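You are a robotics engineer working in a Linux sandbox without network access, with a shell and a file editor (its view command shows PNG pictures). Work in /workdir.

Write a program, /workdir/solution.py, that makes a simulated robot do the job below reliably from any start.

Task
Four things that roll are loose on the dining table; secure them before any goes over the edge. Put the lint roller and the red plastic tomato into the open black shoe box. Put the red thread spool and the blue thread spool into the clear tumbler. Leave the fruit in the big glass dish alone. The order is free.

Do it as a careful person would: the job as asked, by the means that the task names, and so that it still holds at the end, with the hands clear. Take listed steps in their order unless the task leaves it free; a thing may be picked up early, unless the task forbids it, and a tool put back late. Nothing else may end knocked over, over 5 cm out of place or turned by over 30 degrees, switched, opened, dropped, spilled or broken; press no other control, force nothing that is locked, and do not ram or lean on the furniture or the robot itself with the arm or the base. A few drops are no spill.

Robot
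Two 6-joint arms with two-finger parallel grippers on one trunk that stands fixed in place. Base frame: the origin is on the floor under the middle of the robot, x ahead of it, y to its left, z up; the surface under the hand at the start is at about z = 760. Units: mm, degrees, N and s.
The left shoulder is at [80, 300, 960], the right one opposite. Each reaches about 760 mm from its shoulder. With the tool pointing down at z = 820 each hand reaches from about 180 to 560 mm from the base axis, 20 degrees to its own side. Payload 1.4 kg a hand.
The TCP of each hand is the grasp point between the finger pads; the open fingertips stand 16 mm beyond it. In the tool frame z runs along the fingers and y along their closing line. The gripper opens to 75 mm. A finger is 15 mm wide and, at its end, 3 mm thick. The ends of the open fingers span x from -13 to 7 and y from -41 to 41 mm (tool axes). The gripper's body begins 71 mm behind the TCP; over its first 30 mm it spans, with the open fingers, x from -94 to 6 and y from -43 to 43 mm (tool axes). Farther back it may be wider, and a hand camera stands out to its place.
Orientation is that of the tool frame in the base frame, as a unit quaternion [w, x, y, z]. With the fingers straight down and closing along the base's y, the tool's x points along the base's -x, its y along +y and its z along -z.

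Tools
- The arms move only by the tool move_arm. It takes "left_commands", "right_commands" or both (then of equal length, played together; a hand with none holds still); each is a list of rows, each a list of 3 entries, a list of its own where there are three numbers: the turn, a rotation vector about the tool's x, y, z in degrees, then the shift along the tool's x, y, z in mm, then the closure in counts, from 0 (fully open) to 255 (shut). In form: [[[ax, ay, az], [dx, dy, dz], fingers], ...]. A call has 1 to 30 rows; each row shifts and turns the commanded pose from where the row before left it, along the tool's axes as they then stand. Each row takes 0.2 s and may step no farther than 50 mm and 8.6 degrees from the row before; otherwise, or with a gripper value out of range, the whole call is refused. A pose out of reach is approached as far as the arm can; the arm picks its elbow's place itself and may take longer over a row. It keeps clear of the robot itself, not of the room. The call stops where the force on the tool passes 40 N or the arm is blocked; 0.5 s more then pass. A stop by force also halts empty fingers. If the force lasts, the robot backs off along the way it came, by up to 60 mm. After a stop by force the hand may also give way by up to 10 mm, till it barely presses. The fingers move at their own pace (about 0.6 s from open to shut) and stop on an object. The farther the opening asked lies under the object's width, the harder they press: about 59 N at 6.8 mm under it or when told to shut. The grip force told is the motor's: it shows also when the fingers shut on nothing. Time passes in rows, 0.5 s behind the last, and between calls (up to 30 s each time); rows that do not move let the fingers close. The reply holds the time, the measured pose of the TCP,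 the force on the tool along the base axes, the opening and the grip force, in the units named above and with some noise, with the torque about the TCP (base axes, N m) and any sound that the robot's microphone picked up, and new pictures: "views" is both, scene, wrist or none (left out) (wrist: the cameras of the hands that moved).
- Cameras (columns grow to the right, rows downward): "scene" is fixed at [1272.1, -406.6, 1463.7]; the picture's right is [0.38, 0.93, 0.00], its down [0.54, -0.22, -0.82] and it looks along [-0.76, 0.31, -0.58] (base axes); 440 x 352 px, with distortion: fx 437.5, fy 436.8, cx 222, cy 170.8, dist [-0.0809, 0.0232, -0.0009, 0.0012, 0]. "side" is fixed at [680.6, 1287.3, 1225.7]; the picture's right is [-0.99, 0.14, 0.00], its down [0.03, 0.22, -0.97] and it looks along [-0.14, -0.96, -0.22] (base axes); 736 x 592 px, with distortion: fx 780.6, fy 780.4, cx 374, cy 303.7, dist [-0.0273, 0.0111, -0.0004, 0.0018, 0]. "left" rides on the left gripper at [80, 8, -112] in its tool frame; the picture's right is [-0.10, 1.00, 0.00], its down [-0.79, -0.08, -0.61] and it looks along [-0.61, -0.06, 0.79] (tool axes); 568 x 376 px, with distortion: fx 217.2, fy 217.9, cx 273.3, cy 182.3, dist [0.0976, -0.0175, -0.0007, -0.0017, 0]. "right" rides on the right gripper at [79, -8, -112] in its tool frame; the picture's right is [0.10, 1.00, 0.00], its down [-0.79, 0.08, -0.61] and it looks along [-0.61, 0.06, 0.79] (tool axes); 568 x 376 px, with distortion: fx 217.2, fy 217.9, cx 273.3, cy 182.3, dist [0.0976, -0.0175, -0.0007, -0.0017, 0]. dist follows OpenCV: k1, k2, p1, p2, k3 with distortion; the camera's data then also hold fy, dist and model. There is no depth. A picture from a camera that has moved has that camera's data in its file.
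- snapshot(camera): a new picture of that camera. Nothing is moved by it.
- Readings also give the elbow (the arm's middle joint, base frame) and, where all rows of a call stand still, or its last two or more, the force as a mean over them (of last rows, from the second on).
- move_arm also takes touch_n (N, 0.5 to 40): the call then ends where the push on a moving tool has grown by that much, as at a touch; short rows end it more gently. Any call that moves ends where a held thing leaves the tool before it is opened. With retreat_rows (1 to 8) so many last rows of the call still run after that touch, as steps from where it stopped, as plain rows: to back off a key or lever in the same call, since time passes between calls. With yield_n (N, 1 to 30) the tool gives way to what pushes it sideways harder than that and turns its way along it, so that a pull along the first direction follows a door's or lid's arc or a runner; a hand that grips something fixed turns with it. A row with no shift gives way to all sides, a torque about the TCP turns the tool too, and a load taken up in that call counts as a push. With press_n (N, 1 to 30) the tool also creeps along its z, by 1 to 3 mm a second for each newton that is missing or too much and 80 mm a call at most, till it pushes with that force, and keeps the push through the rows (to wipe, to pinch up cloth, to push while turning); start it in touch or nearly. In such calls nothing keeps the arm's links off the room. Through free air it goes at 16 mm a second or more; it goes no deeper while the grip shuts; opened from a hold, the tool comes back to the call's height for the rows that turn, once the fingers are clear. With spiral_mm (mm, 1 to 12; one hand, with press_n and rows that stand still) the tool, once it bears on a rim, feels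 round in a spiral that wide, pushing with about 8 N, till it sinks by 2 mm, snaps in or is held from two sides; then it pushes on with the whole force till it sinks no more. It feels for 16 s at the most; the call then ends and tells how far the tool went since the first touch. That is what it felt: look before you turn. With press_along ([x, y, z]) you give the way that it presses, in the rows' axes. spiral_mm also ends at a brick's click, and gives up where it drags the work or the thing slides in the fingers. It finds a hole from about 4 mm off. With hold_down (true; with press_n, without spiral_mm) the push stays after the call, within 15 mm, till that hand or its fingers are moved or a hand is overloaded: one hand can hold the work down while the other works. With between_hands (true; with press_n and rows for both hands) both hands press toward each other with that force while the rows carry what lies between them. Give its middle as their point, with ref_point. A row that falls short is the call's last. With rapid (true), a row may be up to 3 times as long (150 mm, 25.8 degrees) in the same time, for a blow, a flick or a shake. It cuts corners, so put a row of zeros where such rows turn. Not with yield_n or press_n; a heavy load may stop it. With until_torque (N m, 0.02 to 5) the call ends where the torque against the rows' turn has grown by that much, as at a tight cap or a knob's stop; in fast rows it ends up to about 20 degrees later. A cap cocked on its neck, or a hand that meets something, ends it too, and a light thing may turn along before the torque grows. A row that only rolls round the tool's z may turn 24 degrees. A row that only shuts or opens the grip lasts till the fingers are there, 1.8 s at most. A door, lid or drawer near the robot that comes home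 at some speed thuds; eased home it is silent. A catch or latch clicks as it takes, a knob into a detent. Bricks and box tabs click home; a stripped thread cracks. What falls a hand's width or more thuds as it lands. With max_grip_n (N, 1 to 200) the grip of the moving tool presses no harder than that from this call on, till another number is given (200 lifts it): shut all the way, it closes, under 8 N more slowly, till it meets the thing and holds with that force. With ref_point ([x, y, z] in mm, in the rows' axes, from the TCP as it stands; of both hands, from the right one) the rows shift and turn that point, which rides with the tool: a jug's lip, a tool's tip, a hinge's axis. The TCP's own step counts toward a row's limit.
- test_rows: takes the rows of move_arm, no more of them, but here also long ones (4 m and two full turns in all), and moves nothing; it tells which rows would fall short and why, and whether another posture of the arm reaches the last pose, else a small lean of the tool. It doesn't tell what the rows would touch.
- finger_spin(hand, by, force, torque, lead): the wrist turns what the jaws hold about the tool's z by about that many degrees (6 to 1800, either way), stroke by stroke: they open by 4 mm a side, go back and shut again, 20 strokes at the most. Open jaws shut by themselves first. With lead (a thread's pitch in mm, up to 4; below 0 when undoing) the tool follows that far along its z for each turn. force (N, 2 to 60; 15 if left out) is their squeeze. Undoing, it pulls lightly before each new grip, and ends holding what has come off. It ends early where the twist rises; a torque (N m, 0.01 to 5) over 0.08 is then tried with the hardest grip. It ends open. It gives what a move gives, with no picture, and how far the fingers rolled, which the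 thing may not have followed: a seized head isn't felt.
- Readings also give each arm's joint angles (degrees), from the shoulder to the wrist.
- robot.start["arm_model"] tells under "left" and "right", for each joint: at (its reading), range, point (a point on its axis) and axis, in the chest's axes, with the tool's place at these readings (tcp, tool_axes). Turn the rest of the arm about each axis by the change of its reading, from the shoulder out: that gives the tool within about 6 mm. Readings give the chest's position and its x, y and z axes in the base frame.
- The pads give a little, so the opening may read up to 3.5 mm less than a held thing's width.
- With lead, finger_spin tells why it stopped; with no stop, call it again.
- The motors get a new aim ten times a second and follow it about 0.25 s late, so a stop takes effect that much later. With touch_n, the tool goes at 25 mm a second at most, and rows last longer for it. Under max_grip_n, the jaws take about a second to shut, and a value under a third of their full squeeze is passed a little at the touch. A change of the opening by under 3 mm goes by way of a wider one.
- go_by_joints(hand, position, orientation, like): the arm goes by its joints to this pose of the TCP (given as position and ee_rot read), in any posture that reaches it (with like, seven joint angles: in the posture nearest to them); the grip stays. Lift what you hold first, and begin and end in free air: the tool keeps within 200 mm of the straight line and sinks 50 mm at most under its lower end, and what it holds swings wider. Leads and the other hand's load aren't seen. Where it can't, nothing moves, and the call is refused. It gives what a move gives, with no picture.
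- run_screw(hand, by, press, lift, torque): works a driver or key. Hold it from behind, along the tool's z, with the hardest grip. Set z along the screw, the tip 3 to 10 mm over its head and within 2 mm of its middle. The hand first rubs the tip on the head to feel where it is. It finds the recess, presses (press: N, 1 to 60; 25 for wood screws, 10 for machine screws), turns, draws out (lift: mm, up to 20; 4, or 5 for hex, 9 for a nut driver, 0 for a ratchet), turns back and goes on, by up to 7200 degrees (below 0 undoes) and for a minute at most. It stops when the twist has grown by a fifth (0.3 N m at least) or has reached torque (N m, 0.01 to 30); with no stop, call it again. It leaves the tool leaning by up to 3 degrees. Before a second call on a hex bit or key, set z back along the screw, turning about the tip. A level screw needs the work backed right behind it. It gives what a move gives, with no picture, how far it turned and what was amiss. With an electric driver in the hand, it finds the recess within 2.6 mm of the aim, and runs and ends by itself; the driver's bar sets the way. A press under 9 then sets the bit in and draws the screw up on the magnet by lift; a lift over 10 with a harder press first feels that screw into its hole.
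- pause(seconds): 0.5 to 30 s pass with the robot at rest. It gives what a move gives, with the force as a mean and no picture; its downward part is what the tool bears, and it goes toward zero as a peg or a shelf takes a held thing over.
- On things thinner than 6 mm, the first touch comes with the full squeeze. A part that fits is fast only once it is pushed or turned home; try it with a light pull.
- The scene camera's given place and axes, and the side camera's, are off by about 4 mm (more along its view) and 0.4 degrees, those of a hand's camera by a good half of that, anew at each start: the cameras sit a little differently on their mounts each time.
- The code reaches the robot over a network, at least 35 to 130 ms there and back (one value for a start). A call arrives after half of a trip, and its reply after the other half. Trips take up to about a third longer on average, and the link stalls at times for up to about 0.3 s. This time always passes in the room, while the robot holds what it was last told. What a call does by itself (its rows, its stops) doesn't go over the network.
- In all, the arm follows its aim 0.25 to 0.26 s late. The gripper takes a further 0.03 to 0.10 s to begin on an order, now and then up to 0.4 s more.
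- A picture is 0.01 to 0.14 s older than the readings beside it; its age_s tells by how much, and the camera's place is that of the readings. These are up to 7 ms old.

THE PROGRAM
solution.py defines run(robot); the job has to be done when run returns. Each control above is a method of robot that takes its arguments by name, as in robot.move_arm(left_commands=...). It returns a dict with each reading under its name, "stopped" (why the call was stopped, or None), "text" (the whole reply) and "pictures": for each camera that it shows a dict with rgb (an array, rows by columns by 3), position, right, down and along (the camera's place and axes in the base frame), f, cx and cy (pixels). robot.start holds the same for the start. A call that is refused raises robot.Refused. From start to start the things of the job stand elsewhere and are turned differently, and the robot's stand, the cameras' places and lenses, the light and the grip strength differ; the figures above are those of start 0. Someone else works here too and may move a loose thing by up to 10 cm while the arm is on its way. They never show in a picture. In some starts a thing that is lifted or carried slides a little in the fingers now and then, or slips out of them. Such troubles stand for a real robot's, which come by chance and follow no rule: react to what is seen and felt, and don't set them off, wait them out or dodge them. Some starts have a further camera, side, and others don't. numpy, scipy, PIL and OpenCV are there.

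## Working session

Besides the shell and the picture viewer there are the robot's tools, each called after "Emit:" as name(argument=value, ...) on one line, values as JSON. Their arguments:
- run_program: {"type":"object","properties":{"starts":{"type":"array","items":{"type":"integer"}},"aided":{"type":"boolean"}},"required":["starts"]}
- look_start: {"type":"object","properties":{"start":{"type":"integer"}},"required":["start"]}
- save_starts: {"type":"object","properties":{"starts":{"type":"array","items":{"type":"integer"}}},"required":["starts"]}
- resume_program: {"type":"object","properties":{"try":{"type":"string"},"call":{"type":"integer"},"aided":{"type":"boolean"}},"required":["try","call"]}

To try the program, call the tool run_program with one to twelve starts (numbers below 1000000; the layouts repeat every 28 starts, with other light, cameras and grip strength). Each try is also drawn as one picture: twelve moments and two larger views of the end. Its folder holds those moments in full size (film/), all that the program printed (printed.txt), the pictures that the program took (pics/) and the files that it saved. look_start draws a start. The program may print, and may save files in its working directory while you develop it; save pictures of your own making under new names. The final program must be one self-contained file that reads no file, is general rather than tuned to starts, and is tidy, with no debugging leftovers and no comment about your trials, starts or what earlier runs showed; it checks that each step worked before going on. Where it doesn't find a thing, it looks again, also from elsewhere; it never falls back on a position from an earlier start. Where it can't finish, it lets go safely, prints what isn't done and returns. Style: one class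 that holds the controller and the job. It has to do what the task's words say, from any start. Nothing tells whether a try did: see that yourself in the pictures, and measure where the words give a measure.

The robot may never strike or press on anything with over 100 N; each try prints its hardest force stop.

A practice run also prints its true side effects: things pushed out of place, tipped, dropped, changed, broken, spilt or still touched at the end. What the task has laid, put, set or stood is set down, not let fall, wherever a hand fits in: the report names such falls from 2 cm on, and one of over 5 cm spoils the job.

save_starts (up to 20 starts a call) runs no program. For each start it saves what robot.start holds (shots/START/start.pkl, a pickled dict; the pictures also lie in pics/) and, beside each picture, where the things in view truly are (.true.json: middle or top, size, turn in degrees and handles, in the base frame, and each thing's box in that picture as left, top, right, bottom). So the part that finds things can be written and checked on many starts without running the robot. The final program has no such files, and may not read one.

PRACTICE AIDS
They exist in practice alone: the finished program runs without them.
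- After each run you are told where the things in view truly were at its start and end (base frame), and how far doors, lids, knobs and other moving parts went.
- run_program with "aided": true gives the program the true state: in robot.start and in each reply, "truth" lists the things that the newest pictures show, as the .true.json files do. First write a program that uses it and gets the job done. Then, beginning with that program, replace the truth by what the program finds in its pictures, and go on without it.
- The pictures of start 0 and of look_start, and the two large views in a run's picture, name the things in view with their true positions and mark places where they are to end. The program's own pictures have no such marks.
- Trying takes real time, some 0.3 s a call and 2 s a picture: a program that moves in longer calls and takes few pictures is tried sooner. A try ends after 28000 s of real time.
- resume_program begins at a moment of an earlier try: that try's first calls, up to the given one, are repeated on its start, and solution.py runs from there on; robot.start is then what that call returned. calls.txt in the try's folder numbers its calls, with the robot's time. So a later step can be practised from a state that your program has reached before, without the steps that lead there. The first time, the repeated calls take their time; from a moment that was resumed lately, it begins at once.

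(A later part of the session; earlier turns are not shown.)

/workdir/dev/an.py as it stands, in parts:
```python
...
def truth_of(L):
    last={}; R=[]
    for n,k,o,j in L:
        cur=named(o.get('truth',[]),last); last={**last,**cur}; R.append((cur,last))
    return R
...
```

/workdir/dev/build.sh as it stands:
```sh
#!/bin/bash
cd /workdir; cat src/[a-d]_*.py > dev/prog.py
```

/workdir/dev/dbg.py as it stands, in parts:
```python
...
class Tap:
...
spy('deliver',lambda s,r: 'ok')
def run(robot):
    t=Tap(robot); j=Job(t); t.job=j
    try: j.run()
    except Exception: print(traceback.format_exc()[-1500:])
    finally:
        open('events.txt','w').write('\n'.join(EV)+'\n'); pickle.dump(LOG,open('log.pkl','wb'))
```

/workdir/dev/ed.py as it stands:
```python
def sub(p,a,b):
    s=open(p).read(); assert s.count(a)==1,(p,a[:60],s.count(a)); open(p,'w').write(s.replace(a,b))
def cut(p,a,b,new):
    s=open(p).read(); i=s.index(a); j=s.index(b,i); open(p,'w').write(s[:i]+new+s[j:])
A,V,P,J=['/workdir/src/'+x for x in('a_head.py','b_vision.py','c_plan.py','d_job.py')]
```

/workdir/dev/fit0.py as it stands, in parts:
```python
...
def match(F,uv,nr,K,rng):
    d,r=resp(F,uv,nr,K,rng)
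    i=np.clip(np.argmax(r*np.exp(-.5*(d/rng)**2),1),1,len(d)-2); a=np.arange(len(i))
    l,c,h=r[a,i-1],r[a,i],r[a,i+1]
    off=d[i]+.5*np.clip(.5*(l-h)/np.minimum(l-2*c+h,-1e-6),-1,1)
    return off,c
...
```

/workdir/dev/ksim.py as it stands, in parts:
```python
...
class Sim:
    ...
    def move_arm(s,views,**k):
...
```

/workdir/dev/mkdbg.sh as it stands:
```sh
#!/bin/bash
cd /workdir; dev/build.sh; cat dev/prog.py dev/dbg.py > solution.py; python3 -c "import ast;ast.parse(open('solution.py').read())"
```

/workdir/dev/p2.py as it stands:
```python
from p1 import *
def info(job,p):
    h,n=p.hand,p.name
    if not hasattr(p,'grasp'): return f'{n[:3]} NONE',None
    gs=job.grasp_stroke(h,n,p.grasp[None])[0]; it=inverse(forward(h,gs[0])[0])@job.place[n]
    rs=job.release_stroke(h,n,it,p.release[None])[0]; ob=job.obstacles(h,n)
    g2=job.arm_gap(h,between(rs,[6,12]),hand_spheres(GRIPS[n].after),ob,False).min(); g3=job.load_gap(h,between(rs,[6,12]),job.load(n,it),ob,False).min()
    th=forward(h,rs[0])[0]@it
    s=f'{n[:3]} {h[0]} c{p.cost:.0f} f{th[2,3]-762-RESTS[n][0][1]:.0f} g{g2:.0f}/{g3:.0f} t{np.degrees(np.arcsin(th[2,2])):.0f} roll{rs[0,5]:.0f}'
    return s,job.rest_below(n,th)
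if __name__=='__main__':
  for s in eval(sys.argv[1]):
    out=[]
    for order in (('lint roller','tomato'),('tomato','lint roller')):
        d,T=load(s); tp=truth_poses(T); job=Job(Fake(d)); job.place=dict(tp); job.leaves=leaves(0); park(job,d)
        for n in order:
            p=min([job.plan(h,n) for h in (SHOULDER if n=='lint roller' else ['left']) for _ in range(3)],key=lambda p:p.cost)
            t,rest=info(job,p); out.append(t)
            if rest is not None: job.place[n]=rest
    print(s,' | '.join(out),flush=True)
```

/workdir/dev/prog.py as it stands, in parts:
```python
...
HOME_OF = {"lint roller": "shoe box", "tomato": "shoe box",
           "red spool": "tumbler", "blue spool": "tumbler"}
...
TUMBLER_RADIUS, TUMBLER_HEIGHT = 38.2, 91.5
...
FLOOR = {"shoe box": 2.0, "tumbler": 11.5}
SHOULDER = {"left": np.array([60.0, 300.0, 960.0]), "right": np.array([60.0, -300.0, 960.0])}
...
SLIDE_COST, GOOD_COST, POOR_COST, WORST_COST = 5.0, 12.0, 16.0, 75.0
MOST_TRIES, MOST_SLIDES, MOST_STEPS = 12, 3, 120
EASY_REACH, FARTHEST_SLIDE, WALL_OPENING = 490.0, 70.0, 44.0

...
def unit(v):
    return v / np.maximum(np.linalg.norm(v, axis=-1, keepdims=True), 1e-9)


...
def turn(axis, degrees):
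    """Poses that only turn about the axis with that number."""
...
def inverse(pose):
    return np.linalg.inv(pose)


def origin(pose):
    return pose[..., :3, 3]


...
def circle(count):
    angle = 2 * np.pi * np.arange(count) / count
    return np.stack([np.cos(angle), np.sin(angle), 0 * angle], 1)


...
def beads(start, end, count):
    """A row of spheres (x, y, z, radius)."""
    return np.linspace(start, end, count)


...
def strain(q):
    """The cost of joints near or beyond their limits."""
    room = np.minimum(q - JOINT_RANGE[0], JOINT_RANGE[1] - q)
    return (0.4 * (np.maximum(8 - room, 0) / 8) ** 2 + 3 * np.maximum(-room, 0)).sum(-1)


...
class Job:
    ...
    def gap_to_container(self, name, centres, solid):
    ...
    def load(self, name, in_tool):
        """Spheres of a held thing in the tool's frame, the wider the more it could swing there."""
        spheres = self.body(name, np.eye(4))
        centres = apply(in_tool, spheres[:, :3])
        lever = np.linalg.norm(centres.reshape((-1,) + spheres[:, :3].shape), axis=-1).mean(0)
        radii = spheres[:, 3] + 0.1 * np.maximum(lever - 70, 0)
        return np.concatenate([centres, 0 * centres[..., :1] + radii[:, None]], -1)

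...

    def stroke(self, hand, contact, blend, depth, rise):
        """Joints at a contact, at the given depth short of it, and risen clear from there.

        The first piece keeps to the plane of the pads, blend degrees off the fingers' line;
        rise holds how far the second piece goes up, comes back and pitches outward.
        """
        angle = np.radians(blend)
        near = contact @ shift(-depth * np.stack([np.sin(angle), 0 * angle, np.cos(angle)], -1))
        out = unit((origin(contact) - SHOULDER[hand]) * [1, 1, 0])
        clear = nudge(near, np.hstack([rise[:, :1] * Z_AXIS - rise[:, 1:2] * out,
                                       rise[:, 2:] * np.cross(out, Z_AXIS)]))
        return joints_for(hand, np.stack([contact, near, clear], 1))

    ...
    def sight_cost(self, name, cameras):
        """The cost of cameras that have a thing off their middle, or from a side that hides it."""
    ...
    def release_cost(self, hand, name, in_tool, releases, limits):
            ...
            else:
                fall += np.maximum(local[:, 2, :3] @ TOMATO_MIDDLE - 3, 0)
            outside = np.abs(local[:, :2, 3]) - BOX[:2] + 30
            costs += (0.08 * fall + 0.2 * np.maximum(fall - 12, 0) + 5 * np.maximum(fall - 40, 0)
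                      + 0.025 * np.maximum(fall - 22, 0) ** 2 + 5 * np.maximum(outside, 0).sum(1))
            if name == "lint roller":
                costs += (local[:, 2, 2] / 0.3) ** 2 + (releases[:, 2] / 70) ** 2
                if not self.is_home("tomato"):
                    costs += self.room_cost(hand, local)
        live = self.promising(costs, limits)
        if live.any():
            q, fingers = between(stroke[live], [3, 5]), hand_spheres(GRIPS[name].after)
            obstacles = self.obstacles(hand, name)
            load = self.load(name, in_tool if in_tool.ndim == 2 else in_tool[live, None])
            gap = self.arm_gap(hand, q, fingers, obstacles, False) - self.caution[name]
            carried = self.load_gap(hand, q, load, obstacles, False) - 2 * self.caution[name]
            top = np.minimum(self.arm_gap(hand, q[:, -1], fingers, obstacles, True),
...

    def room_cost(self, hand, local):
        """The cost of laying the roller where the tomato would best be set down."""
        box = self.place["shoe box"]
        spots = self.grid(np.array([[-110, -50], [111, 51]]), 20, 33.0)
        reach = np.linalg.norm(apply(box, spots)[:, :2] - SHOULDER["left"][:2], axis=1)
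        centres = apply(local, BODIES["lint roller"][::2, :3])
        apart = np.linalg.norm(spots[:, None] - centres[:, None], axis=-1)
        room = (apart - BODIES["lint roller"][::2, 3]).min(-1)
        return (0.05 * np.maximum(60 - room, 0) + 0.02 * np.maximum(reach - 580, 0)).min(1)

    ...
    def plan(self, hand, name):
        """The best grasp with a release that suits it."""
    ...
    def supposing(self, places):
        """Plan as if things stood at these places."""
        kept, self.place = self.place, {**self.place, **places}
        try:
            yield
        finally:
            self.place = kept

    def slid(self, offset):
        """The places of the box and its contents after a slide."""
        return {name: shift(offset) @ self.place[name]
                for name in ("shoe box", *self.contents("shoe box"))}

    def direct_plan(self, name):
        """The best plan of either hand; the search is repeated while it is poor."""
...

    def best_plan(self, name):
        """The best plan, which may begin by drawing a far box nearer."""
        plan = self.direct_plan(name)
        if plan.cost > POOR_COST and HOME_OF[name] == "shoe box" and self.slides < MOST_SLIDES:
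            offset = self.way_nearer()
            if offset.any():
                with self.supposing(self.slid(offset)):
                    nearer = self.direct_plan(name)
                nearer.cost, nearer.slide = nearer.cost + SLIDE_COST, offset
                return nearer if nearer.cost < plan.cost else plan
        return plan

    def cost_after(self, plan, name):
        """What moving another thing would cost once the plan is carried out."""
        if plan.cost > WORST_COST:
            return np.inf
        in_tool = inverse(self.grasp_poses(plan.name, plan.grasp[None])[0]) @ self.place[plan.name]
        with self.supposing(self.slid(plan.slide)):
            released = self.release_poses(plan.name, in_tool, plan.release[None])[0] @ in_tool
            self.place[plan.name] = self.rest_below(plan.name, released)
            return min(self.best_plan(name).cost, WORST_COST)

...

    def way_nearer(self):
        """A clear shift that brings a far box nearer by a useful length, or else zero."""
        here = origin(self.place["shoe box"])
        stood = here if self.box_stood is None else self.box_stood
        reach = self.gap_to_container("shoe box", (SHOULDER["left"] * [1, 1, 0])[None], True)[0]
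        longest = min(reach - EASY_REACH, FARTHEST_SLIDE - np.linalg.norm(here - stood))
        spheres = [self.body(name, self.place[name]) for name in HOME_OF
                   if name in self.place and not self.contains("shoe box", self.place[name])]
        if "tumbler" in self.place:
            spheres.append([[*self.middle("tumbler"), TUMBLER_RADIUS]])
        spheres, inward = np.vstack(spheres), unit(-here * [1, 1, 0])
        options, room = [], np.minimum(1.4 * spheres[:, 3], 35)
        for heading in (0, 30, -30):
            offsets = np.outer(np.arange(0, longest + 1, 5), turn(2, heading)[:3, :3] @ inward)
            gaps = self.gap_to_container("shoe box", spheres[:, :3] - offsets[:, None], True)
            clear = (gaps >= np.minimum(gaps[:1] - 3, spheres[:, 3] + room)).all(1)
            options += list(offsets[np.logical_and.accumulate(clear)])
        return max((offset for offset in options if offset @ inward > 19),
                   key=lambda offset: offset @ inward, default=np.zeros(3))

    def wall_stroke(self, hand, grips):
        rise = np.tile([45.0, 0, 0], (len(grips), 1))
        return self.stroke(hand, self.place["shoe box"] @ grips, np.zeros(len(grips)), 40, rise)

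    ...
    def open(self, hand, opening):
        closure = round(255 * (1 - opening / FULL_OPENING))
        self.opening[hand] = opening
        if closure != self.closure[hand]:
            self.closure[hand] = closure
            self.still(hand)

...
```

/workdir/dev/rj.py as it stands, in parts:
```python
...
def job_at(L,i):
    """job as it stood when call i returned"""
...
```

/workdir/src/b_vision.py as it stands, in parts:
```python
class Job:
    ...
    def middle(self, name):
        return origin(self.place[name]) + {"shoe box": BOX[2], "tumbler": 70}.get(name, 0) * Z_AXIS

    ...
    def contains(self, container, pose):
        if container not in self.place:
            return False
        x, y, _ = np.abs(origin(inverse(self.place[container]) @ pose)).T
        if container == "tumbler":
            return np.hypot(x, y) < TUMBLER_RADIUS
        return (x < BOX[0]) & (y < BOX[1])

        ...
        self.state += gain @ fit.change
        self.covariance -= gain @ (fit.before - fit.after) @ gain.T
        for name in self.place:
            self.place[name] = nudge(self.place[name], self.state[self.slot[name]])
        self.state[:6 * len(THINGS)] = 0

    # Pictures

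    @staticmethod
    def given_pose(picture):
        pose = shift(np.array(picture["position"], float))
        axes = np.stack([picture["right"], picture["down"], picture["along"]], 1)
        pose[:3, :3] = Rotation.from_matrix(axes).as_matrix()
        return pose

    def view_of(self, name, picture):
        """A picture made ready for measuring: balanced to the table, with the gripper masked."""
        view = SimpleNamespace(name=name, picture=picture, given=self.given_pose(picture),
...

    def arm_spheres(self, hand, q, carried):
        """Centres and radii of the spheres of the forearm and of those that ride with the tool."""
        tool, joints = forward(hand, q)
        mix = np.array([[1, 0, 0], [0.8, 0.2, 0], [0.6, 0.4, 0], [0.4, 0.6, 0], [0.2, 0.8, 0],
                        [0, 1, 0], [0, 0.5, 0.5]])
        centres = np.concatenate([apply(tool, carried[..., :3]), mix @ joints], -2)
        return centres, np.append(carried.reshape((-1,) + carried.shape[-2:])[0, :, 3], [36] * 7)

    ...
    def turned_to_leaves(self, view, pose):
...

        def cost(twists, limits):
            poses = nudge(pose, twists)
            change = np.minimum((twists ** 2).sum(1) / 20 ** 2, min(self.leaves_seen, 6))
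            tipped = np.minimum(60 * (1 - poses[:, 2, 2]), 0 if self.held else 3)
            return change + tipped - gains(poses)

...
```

View /workdir/runs/014_start114/film.png

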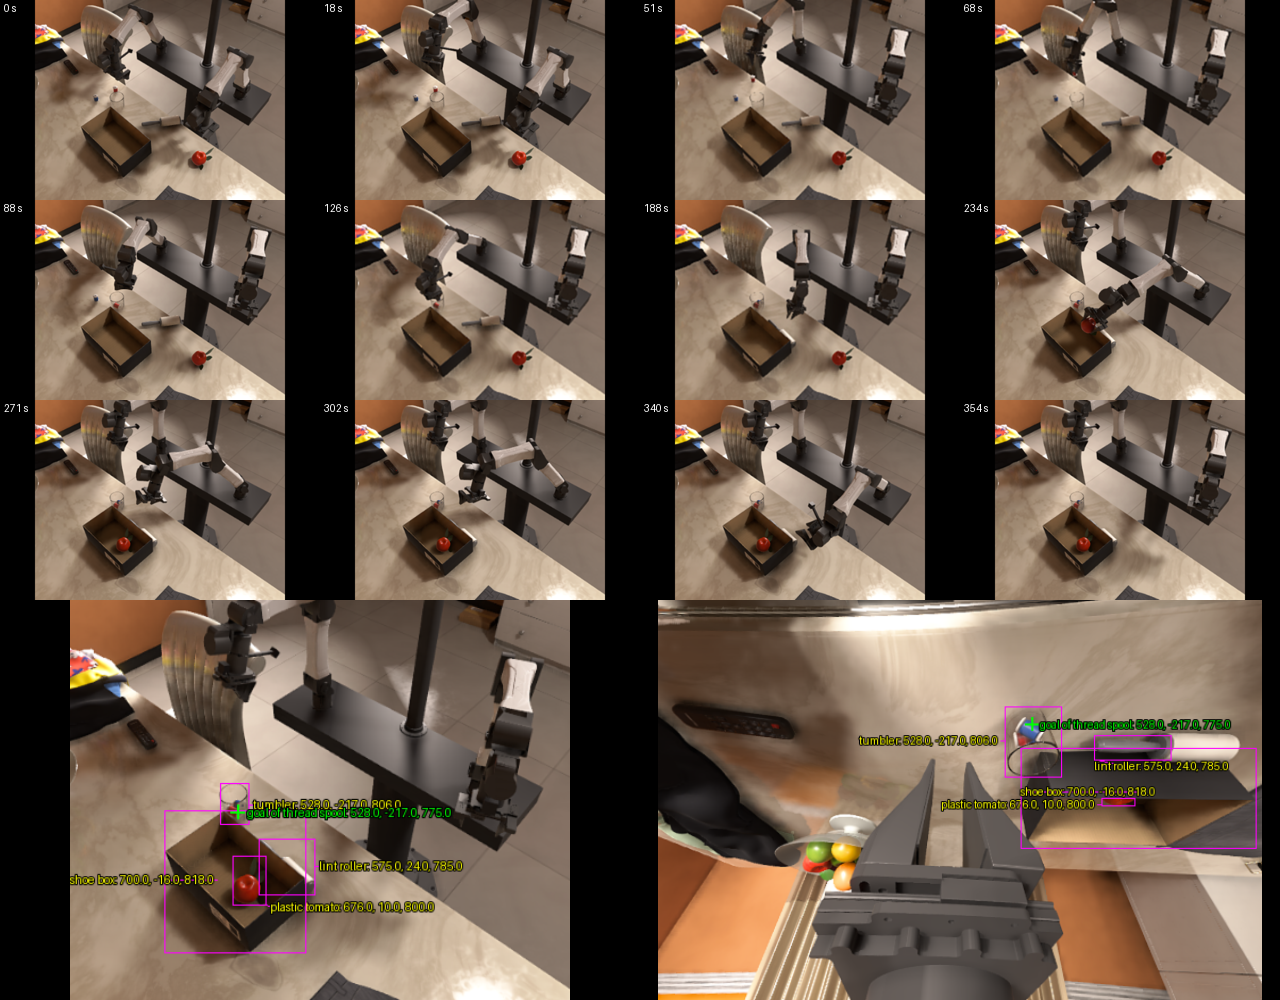

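```bash
cd /workdir/dev; export OMP_NUM_THREADS=1; ls ../runs | wc -l; grep -l "left the" ../runs/*/printed.txt; cat > sl.py <<'E'
from an import *
for d in sorted(glob.glob('/workdir/runs/*')):
    try: E=open(d+'/events.txt').read()
    except: continue
    for m in re.finditer(r'\[(\d+)\] (STOP.*left the tool|aim HITCH the .* left the fingers)',E):
        L=pickle.load(open(d+'/log.pkl','rb')); R=truth_of(L); i=int(m[1]); h=L[i][3]['held']
        if not h: print(d[-12:],i,'no held'); continue
        n=h['name']; later=[r[0][n] for r in R[i+1:] if n in r[0]]
        print(d[-12:],i,n,'tool',L[i][2][h['hand']+'_position'],'rows',m[2][:28],'then',later[0]['centre'] if later else None,later[0].get('tilt') if later else '',{k:R[i][1][k]['centre'] for k in FLOOR if k in R[i][1]})
E
python3 sl.py
```

```text
72
../runs/004_start13/printed.txt
../runs/007_start3/printed.txt
../runs/010_start11/printed.txt
../runs/013_start54/printed.txt
../runs/014_start114/printed.txt
s/007_start3 109 lint roller tool [516.6, 78.6, 830.7] rows STOP stopped in row 6 (left  then [501.0, 142.0, 785.0] 10 {'shoe box': [772.0, 29.0, 818.0], 'tumbler': [735.0, -166.0, 806.0]}
/010_start11 79 lint roller tool [541.6, 140.1, 837.5] rows STOP stopped in row 6 (left  then [536.0, 167.0, 785.0] 30 {'shoe box': [755.0, 141.0, 818.0], 'tumbler': [660.0, -158.0, 806.0]}
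/013_start54 95 lint roller tool [445.6, -1.2, 828.6] rows STOP stopped in row 5 (right then [448.0, -7.0, 785.0] 10 {'shoe box': [764.0, -83.0, 818.0], 'tumbler': [645.0, -255.0, 806.0]}
014_start114 86 lint roller tool [522.3, 49.6, 896.2] rows STOP stopped in row 16 (righ then [581.0, 23.0, 785.0] 160 {'shoe box': [710.0, -17.0, 818.0], 'tumbler': [528.0, -217.0, 806.0]}
```

```bash
cd /workdir/dev; python3 - <<'E'
from ed import *
cut(P,'''    def best_plan(self, name):''','''    def cost_after(self''','''    def best_plan(self, name):
        """The best plan, which may begin by sliding the box nearer or away from the thing."""
        plans = [self.direct_plan(name)]
        if plans[0].cost > POOR_COST and self.slides < MOST_SLIDES and "shoe box" in self.place:
            for offset in self.way_aside(name) + self.way_nearer(name):
                with self.supposing(self.slid(offset)):
                    plans.append(self.direct_plan(name))
                plans[-1].cost, plans[-1].slide = plans[-1].cost + SLIDE_COST, offset
        return min(plans, key=lambda plan: plan.cost)

''')
cut(P,'''    def way_nearer(self):''','''    def wall_stroke(self''','''    def clear_slides(self, direction, longest):
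        """The shifts along a direction by which the box can slide without crowding a thing."""
        spheres = [self.body(name, self.place[name]) for name in HOME_OF
                   if name in self.place and not self.contains("shoe box", self.place[name])]
        if "tumbler" in self.place:
            spheres.append([[*self.middle("tumbler"), TUMBLER_RADIUS]])
        spheres, offsets = np.vstack(spheres), np.outer(np.arange(0, longest + 1, 5), direction)
        gaps = self.gap_to_container("shoe box", spheres[:, :3] - offsets[:, None], True)
        room = spheres[:, 3] + np.minimum(1.4 * spheres[:, 3], 35)
        return list(offsets[np.logical_and.accumulate((gaps >= np.minimum(gaps[:1] - 3, room))
                                                      .all(1))])

    def way_nearer(self, name):
        """A list with the shift, if there is one, that usefully brings a far box nearer."""
        if HOME_OF[name] != "shoe box":
            return []
        here = origin(self.place["shoe box"])
        stood = here if self.box_stood is None else self.box_stood
        reach = self.gap_to_container("shoe box", (SHOULDER["left"] * [1, 1, 0])[None], True)[0]
        longest = min(reach - EASY_REACH, FARTHEST_SLIDE - np.linalg.norm(here - stood))
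        inward = unit(-here * [1, 1, 0])
        offsets = [offset for heading in (0, 30, -30)
                   for offset in self.clear_slides(turn(2, heading)[:3, :3] @ inward, longest)]
        return sorted((offset for offset in offsets if offset @ inward > 19),
                      key=lambda offset: offset @ inward)[-1:]

    def way_aside(self, name):
        """A list with the shift, if one is needed, that makes room for a finger beside a thing."""
        if self.contains("shoe box", self.place[name]):
            return []
        body, directions = self.body(name, self.place[name]), circle(24)
        gaps = self.gap_to_container("shoe box", body[:, :3] - 10 * directions[:, None], True)
        gaps = (gaps - body[:, 3]).min(1) - 10
        return self.clear_slides(directions[gaps.argmax()], FINGER_ROOM - gaps.max())[2:][-1:]

''')
sub(A,'EASY_REACH, FARTHEST_SLIDE, WALL_OPENING = 490.0, 70.0, 44.0','EASY_REACH, FARTHEST_SLIDE, FINGER_ROOM, WALL_OPENING = 490.0, 70.0, 34.0, 44.0')
sub('/workdir/dev/dbg.py','''def run(robot):
    t=Tap(robot)''','''def run(robot):
    if len(robot.start.get('pictures',{}))<3:
        z=[[[0,0,0],[0,0,0],0]]; robot.start=robot.move_arm(left_commands=z,right_commands=z,views='both')
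    t=Tap(robot)''')
E
./mkdbg.sh; sed -n 84,92p ../runs/014_start114/calls.txt | cut -c1-200; cat > tmp.py <<'E'
from rj import *
import time
L=pickle.load(open('/workdir/runs/014_start114/log.pkl','rb'))
for i in (93,128):
  job=job_at(L,i); print({k:origin(v) for k,v in job.place.items()}); print(job.way_aside('lint roller'),job.way_nearer('lint roller'))
  t=time.time(); p=job.best_plan('lint roller'); print(p,time.time()-t)
E
OMP_NUM_THREADS=1 python3 tmp.py
```

```text
84 180.3 s move_arm
85 181.1 s move_arm
86 187.0 s move_arm
87 188.0 s move_arm
88 188.1 s snapshot
89 191.7 s move_arm
90 192.5 s move_arm
91 195.2 s move_arm
92 196.0 s move_arm
{'shoe box': array([704. , -20. , 758.3]), 'tumbler': array([ 521.8, -220.5,  759.9]), 'tomato': array([492.4, 347.4, 787.6]), 'red spool': array([ 531. , -213.5,  785.9]), 'blue spool': array([ 505.4, -221.1,  791.7]), 'lint roller': array([574.9,  20. , 784.5])}
[array([30.,  0.,  0.])] []
namespace(hand='left', name='lint roller', cost=np.float64(30.71545824894818), slide=array([30.,  0.,  0.]), grasp=array([ 60.4,   2.9, -11.1,   5.5, -31.2,   0.4,   7.1]), release=array([ 21.1,  49.4, -55.3, -37.7,  18.9,   0.1,  73.7,  18. ,   1.9,  35.7])) 23.188231945037842
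{'shoe box': array([701.2, -19.6, 758.6]), 'tumbler': array([ 522.5, -221.4,  759.9]), 'red spool': array([ 532.1, -214.4,  785.7]), 'blue spool': array([ 506.2, -222. ,  791.7]), 'lint roller': array([576.8,  20.6, 783.9]), 'tomato': array([698.7,  13.4, 794.7])}
[array([35.,  0.,  0.])] []
namespace(hand='left', name='lint roller', cost=np.float64(85.95265320070504), slide=array([35.,  0.,  0.]), grasp=array([ 82.5, -10.5, -12.8,   5.1,  16.5,  20.5,  -7. ]), release=array([ 12.6,  58. , -57.4, -38.3,  -9.1,  -0. ,  80.6,  23.7,  17.4,  25.4])) 22.28006410598755
```

Emit:
resume_program(try="runs/014_start114", call=87, aided=true)

```text
start 114: the program ran to its end; ended at 480 s after 115 calls; force stops 0; side effects: none; picture: runs/015_start114/film.png
truly, at the start (base frame, mm): thread spool middle [454.0, -326.0, 781.0], turned -78.0 degrees; tumbler middle [528.0, -217.0, 806.0], turned -10.0 degrees; thread spool middle [582.0, -359.0, 781.0], turned 177.0 degrees; plastic tomato middle [480.0, 361.0, 796.0], turned -102.0 degrees; shoe box middle [710.0, -17.0, 818.0], turned 88.0 degrees; lint roller middle [454.0, 56.0, 785.0], turned 141.0 degrees; roll of the lint roller middle [414.0, 88.0, 785.0], turned to 0.0 degrees (shut 0.0, open 360.0)
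truly, at the end (base frame, mm): thread spool middle [539.0, -214.0, 786.0], turned -167.0 degrees; tumbler middle [528.0, -217.0, 806.0], turned -10.0 degrees; thread spool middle [515.0, -214.0, 795.0], turned -176.0 degrees; plastic tomato middle [722.0, 58.0, 800.0], turned -69.0 degrees; shoe box middle [722.0, -10.0, 818.0], turned 88.0 degrees; lint roller middle [727.0, -54.0, 789.0], turned 48.0 degrees
truly, parts that move: roll of the lint roller turns from 0 (shut) to 360 (open) degrees: 0 at the start, -21.3 to 20.3 on the way, 20.2 at the end
slid [30.  0.  0.]
Hitch: the grasp of the lint roller has to be planned anew
slid [-21.    0.9   0. ]
Done: all four things were seen in their containers.
```

```bash
cd /workdir/dev; export OMP_NUM_THREADS=1; cat > fl.py <<'E'
from rj import *
for d in [d for a in sys.argv[1:] for d in sorted(glob.glob(f'/workdir/runs/{a}*'))]:
    L=pickle.load(open(d+'/log.pkl','rb')); R=truth_of(L); s=''
    for e in open(d+'/events.txt'):
        m=re.match(r'\[(\d+)\] release (lint|toma) (\w) at \[(.*?)\] tilt (\S+)',e)
        if not m: continue
        n={'lint':'lint roller','toma':'tomato'}[m[2]]; i=int(m[1]); t=R[i][0].get(n); p=np.array(m[4].split(),float)
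        z1=R[-1][1][n]['centre'][2]
        ax=[t for t in L[i][2].get('truth',[]) if t['name'].startswith('roll of')]
        if t and t['centre'][2]-z1>17: s+=f' {m[2]} est z{p[2]:.0f} tilt{m[5]} true z{t["centre"][2]:.0f} fall {t["centre"][2]-z1:.0f}'+(f' rollz {ax[0]["centre"][2]:.0f}' if ax and n[0]=='l' else '')
    m=re.findall(r'(\w+) was let fall (\d+) cm',open(d+'/printed.txt').read())
    if s: print(d[-12:],int(d.split('start')[1])%28,s)
E
python3 fl.py 010 011 012 013 014 015
```

```text
/010_start11 11  lint est z824 tilt-22 true z823 fall 34 rollz 805 toma est z806 tilt85 true z820 fall 20
/010_start15 15  lint est z814 tilt20 true z811 fall 22 rollz 829
/010_start16 16  toma est z804 tilt56 true z818 fall 18
/010_start18 18  lint est z826 tilt-22 true z827 fall 38 rollz 806 toma est z825 tilt62 true z837 fall 35
/010_start19 19  lint est z815 tilt-5 true z814 fall 25 rollz 809 toma est z815 tilt49 true z819 fall 19
/010_start31 3  lint est z822 tilt27 true z822 fall 33 rollz 845
/011_start20 20  lint est z808 tilt18 true z807 fall 18 rollz 823
/011_start25 25  toma est z806 tilt81 true z820 fall 20
/011_start26 26  toma est z814 tilt50 true z813 fall 23
/011_start33 5  toma est z814 tilt55 true z831 fall 31
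/011_start40 12  toma est z807 tilt89 true z826 fall 26
/012_start59 3  lint est z820 tilt25 true z823 fall 34 rollz 847 toma est z813 tilt63 true z821 fall 19
/012_start66 10  lint est z813 tilt-15 true z817 fall 28 rollz 805
/012_start67 11  lint est z824 tilt-23 true z824 fall 35 rollz 805 toma est z811 tilt83 true z818 fall 18
/012_start71 15  lint est z813 tilt-0 true z813 fall 24 rollz 812 toma est z806 tilt58 true z808 fall 18
/012_start73 17  toma est z824 tilt48 true z816 fall 30
/012_start74 18  lint est z829 tilt-23 true z828 fall 39 rollz 807
013_start101 17  toma est z817 tilt78 true z825 fall 27
013_start102 18  lint est z828 tilt-24 true z827 fall 38 rollz 807 toma est z820 tilt35 true z820 fall 20
013_start122 10  lint est z816 tilt-7 true z815 fall 26 rollz 809 toma est z820 tilt53 true z818 fall 18
/013_start66 10  lint est z817 tilt-6 true z818 fall 29 rollz 811 toma est z825 tilt48 true z828 fall 28
/013_start82 26  toma est z800 tilt56 true z821 fall 21
/013_start87 3  lint est z819 tilt26 true z821 fall 32 rollz 844 toma est z829 tilt81 true z834 fall 20
/013_start94 10  lint est z828 tilt-24 true z827 fall 38 rollz 807 toma est z820 tilt8 true z807 fall 21
/013_start95 11  lint est z821 tilt-19 true z821 fall 32 rollz 804
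014_start118 6  toma est z811 tilt67 true z824 fall 24
014_start119 7  toma est z804 tilt56 true z808 fall 22
014_start120 8  toma est z801 tilt66 true z819 fall 19
/014_start54 26  toma est z809 tilt17 true z807 fall 21
015_start114 2  lint est z827 tilt29 true z823 fall 34 rollz 848
```

```bash
cd /workdir; awk 'length>100 {print FILENAME":"FNR": "$0}' src/*.py; python3 -m pyflakes dev/prog.py 2>&1 | head; python3 - <<'E'
import re,ast,collections
s=open('/workdir/dev/prog.py').read(); t=ast.parse(s)
names=collections.Counter(re.findall(r'[A-Za-z_]\w*',s))
defs=set()
for n in ast.walk(t):
    if isinstance(n,(ast.FunctionDef,ast.ClassDef)): defs.add(n.name)
    if isinstance(n,ast.Name) and isinstance(n.ctx,ast.Store): defs.add(n.id)
    if isinstance(n,ast.Attribute) and isinstance(n.ctx,ast.Store): defs.add(n.attr)
print([d for d in defs if names[d]<2])
for f in ast.walk(t):
    if isinstance(f,ast.FunctionDef):
        used={n.id for n in ast.walk(f) if isinstance(n,ast.Name) and isinstance(n.ctx,ast.Load)}
        un=[a.arg for a in f.args.args if a.arg not in used]+[n.id for n in ast.walk(f) if isinstance(n,ast.Name) and isinstance(n.ctx,ast.Store) and n.id not in used and n.id!='_']
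        if un: print(f.name,un)
E
```

```text
src/a_head.py:213:     inner = np.array([[-1, -0.4, 13], [-8.4, -0.2, 8], [-16, 0, 0.5], [-25.4, 0, -13], [-30, 0, -21]])
src/a_head.py:310:                   beads((0, 0, -121, 9), (60, 0, -121, 9), 5), beads((87, -8, -121, 16), (87, 8, -121, 16), 2)])
src/b_vision.py:22:         self.mount = {hand: inverse(self.command[hand]) @ self.given_pose(robot.start["pictures"][hand])
src/c_plan.py:184:         costs = (strain(stroke).max(1) + self.sight_cost(name, tools[:, 1:] @ self.mount[hand]).sum(1)
python3.13: No module named pyflakes
['__init__']
arm_spheres ['self']
stroke ['self']
room_cost ['hand']
cost ['limits']
```

```bash
cd /workdir/dev; python3 - <<'E'
from ed import *
sub(A,'''    inner = np.array([[-1, -0.4, 13], [-8.4, -0.2, 8], [-16, 0, 0.5], [-25.4, 0, -13], [-30, 0, -21]])
''','''    inner = np.array([[-1, -0.4, 13], [-8.4, -0.2, 8], [-16, 0, 0.5], [-25.4, 0, -13],
                      [-30, 0, -21]])
''')
sub(A,'''beads((0, 0, -121, 9), (60, 0, -121, 9), 5), beads((87''','''beads((0, 0, -121, 9), (60, 0, -121, 9), 5),
                  beads((87''')
sub(V,'''        self.mount = {hand: inverse(self.command[hand]) @ self.given_pose(robot.start["pictures"][hand])
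                      for hand in SHOULDER}
''','''        self.mount = {hand: inverse(tool) @ self.given_pose(robot.start["pictures"][hand])
                      for hand, tool in self.command.items()}
''')
sub(P,'''        costs = (strain(stroke).max(1) + self.sight_cost(name, tools[:, 1:] @ self.mount[hand]).sum(1)
''','''        cameras = tools[:, 1:] @ self.mount[hand]
        costs = (strain(stroke).max(1) + self.sight_cost(name, cameras).sum(1)
''')
sub(P,'def room_cost(self, hand, local)','def room_cost(self, local)')
sub(P,'self.room_cost(hand, local)','self.room_cost(local)')
sub(V,'''    def arm_spheres(self, hand''','''    @staticmethod
    def arm_spheres(hand''')
sub(P,'''    def stroke(self, hand, contact''','''    @staticmethod
    def stroke(hand, contact''')
sub(V,'def cost(twists, limits):','def cost(twists, _):')
E
./build.sh; export OMP_NUM_THREADS=1; cat > ds.py <<'E'
from an import *
for d in sorted(glob.glob('/workdir/runs/0*')):
    try: L=pickle.load(open(d+'/log.pkl','rb')); R=truth_of(L)
    except Exception: continue
    prev={}; ever=set()
    for i,((n,k,o,j),(cur,last)) in enumerate(zip(L,R)):
        if j and j.get('held'): ever.add(j['held']['name'])
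        for m,t in cur.items():
            c=np.array(t['centre'],float)
            if m in prev and m not in ever and np.linalg.norm(c-prev[m][0])>25 and not (m=='shoe box' and j and min(o.get('left_gripper_width',75),o.get('right_gripper_width',75))<8):
                tools=[(h[0],int(np.linalg.norm(np.subtract(L[i-1][2].get(h+'_position',[0,0,0]),prev[m][0]))),int(np.linalg.norm(np.subtract(o.get(h+'_position',[0,0,0]),prev[m][0])))) for h in SHOULDER if h+'_commands' in k]
                print(d[-12:],i,m,prev[m][0][:2],'->',c[:2],int(np.linalg.norm(c-prev[m][0])),'yaw',prev[m][1],t['yaw'],tools,'t',o.get('time_s'))
            prev[m]=(c,t['yaw'])
E
python3 ds.py; cat p4.py
```

```text
s/006_start1 38 blue spool [ 439. -124.] -> [ 450. -148.] 27 yaw 63.0 23.0 [('r', 56, 261)] t 79.1
/007_start17 41 blue spool [ 502. -203.] -> [ 531. -262.] 65 yaw 101.0 92.0 [('r', 104, 58)] t 86.9
/010_start11 17 red spool [493. -61.] -> [442. -85.] 56 yaw 8.0 9.0 [('r', 106, 59)] t 42.8
/010_start19 17 red spool [518. -77.] -> [479. -32.] 59 yaw -179.0 180.0 [('r', 103, 57)] t 48.8
/011_start22 17 red spool [ 494. -214.] -> [ 494. -302.] 88 yaw -148.0 -148.0 [('r', 98, 58)] t 39.5
/011_start23 17 red spool [503. -78.] -> [556. -95.] 55 yaw -56.0 -61.0 [('r', 107, 55)] t 42.2
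/012_start65 45 blue spool [ 422. -355.] -> [ 400. -448.] 95 yaw 37.0 35.0 [('r', 108, 56)] t 94.5
/012_start66 19 red spool [ 497. -231.] -> [ 471. -146.] 88 yaw 73.0 74.0 [('r', 94, 50)] t 54.2
/012_start67 12 red spool [493. -61.] -> [462.  -6.] 63 yaw 8.0 14.0 [('r', 109, 60)] t 38.1
/013_start54 67 shoe box [682. -34.] -> [764. -83.] 95 yaw -9.0 -9.0 [('r', 307, 255)] t 144.4
/013_start87 14 red spool [553. -27.] -> [495. -15.] 59 yaw 87.0 92.0 [('r', 107, 57)] t 40.4
014_start113 47 blue spool [ 439. -124.] -> [ 532. -112.] 93 yaw 63.0 64.0 [('r', 107, 55)] t 101.1
014_start114 15 red spool [ 454. -326.] -> [ 402. -411.] 99 yaw -78.0 -74.0 [('r', 102, 57)] t 37.8
014_start118 16 red spool [453. -62.] -> [ 420. -140.] 84 yaw 130.0 132.0 [('r', 106, 57)] t 44.3
014_start119 11 tumbler [ 448. -286.] -> [ 456. -385.] 99 yaw 19.0 16.0 [('r', 218, 133)] t 31.8
014_start124 12 tumbler [ 502. -277.] -> [ 443. -283.] 59 yaw -109.0 -109.0 [('r', 216, 153)] t 34.1
from p2 import *
for s in eval(sys.argv[1]):
    d,T=load(s); tp=truth_poses(T); job=Job(Fake(d)); job.place=dict(tp); park(job,d)
    for n in ('red spool','blue spool'): job.place[n]=shift(origin(tp['tumbler'])+[0,0,30])
    names=['lint roller','tomato']; out=[]; t0=time.time()
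    while names:
        p=job.choose(names)
        if p.slide.any():
                o=p.slide; h,g=job.wall_grip(o); job.slides+=1
                if job.box_stood is None: job.box_stood=origin(job.place['shoe box'])
                out.append(f'[c{p.cost:.0f} slide {o[:2].round()} {h[0]}]')
                job.put('shoe box',shift(o)@job.place['shoe box'],NUDGED_SD); continue
        t,rest=info(job,p); out.append(t.split(' t-')[0].split(' roll')[0]); names.remove(p.name)
        if rest is not None: job.place[p.name]=rest
    print(s,' | '.join(out),f'{time.time()-t0:.0f}s',flush=True)
```

```bash
cd /workdir/dev; python3 - <<'E'
from ed import *
sub(P,'''        here = origin(self.place["shoe box"])
        stood = here if self.box_stood is None else self.box_stood
''','')
sub(P,'''        longest = min(reach - EASY_REACH, FARTHEST_SLIDE - np.linalg.norm(here - stood))
        inward = unit(-here * [1, 1, 0])
''','''        longest = min(reach - EASY_REACH, FARTHEST_SLIDE)
        inward = unit(-origin(self.place["shoe box"]) * [1, 1, 0])
''')
E
./build.sh; export OMP_NUM_THREADS=1; sed -e 's/job.place=dict(tp); park(job,d)/tp["shoe box"]=shift(np.array(eval(sys.argv[2]),float))@tp["shoe box"]; job.place=dict(tp); park(job,d)/' -e 's/o=p.slide; h,g=job.wall_grip(o); job.slides+=1/o=p.slide; job.slides+=1\n                try: h,g=job.wall_grip(o)\n                except Hitch: out.append("nogrip"); continue/' p4.py > p5.py; (timeout 560 python3 p5.py "[10,3,2]" "[70,-40,0]" > o1.txt 2>&1 &  timeout 560 python3 p5.py "[17,18,11]" "[70,-40,0]" > o2.txt 2>&1; wait); cat o1.txt o2.txt
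```

```text
10 nogrip | nogrip | nogrip | lin r c191 f52 g3/5 t40 | tom l c137 f40 g-4/3 t51 315s
17 [c12 slide [-70.   6.] r] | [c11 slide [-70.   6.] r] | lin r c2 f7 g21/32 t8 | tom l c11 f24 g8/8 t59 177s
```

```bash
cd /workdir/dev; pkill -f p5.py; ./mkdbg.sh
```

```text
(no output)
```

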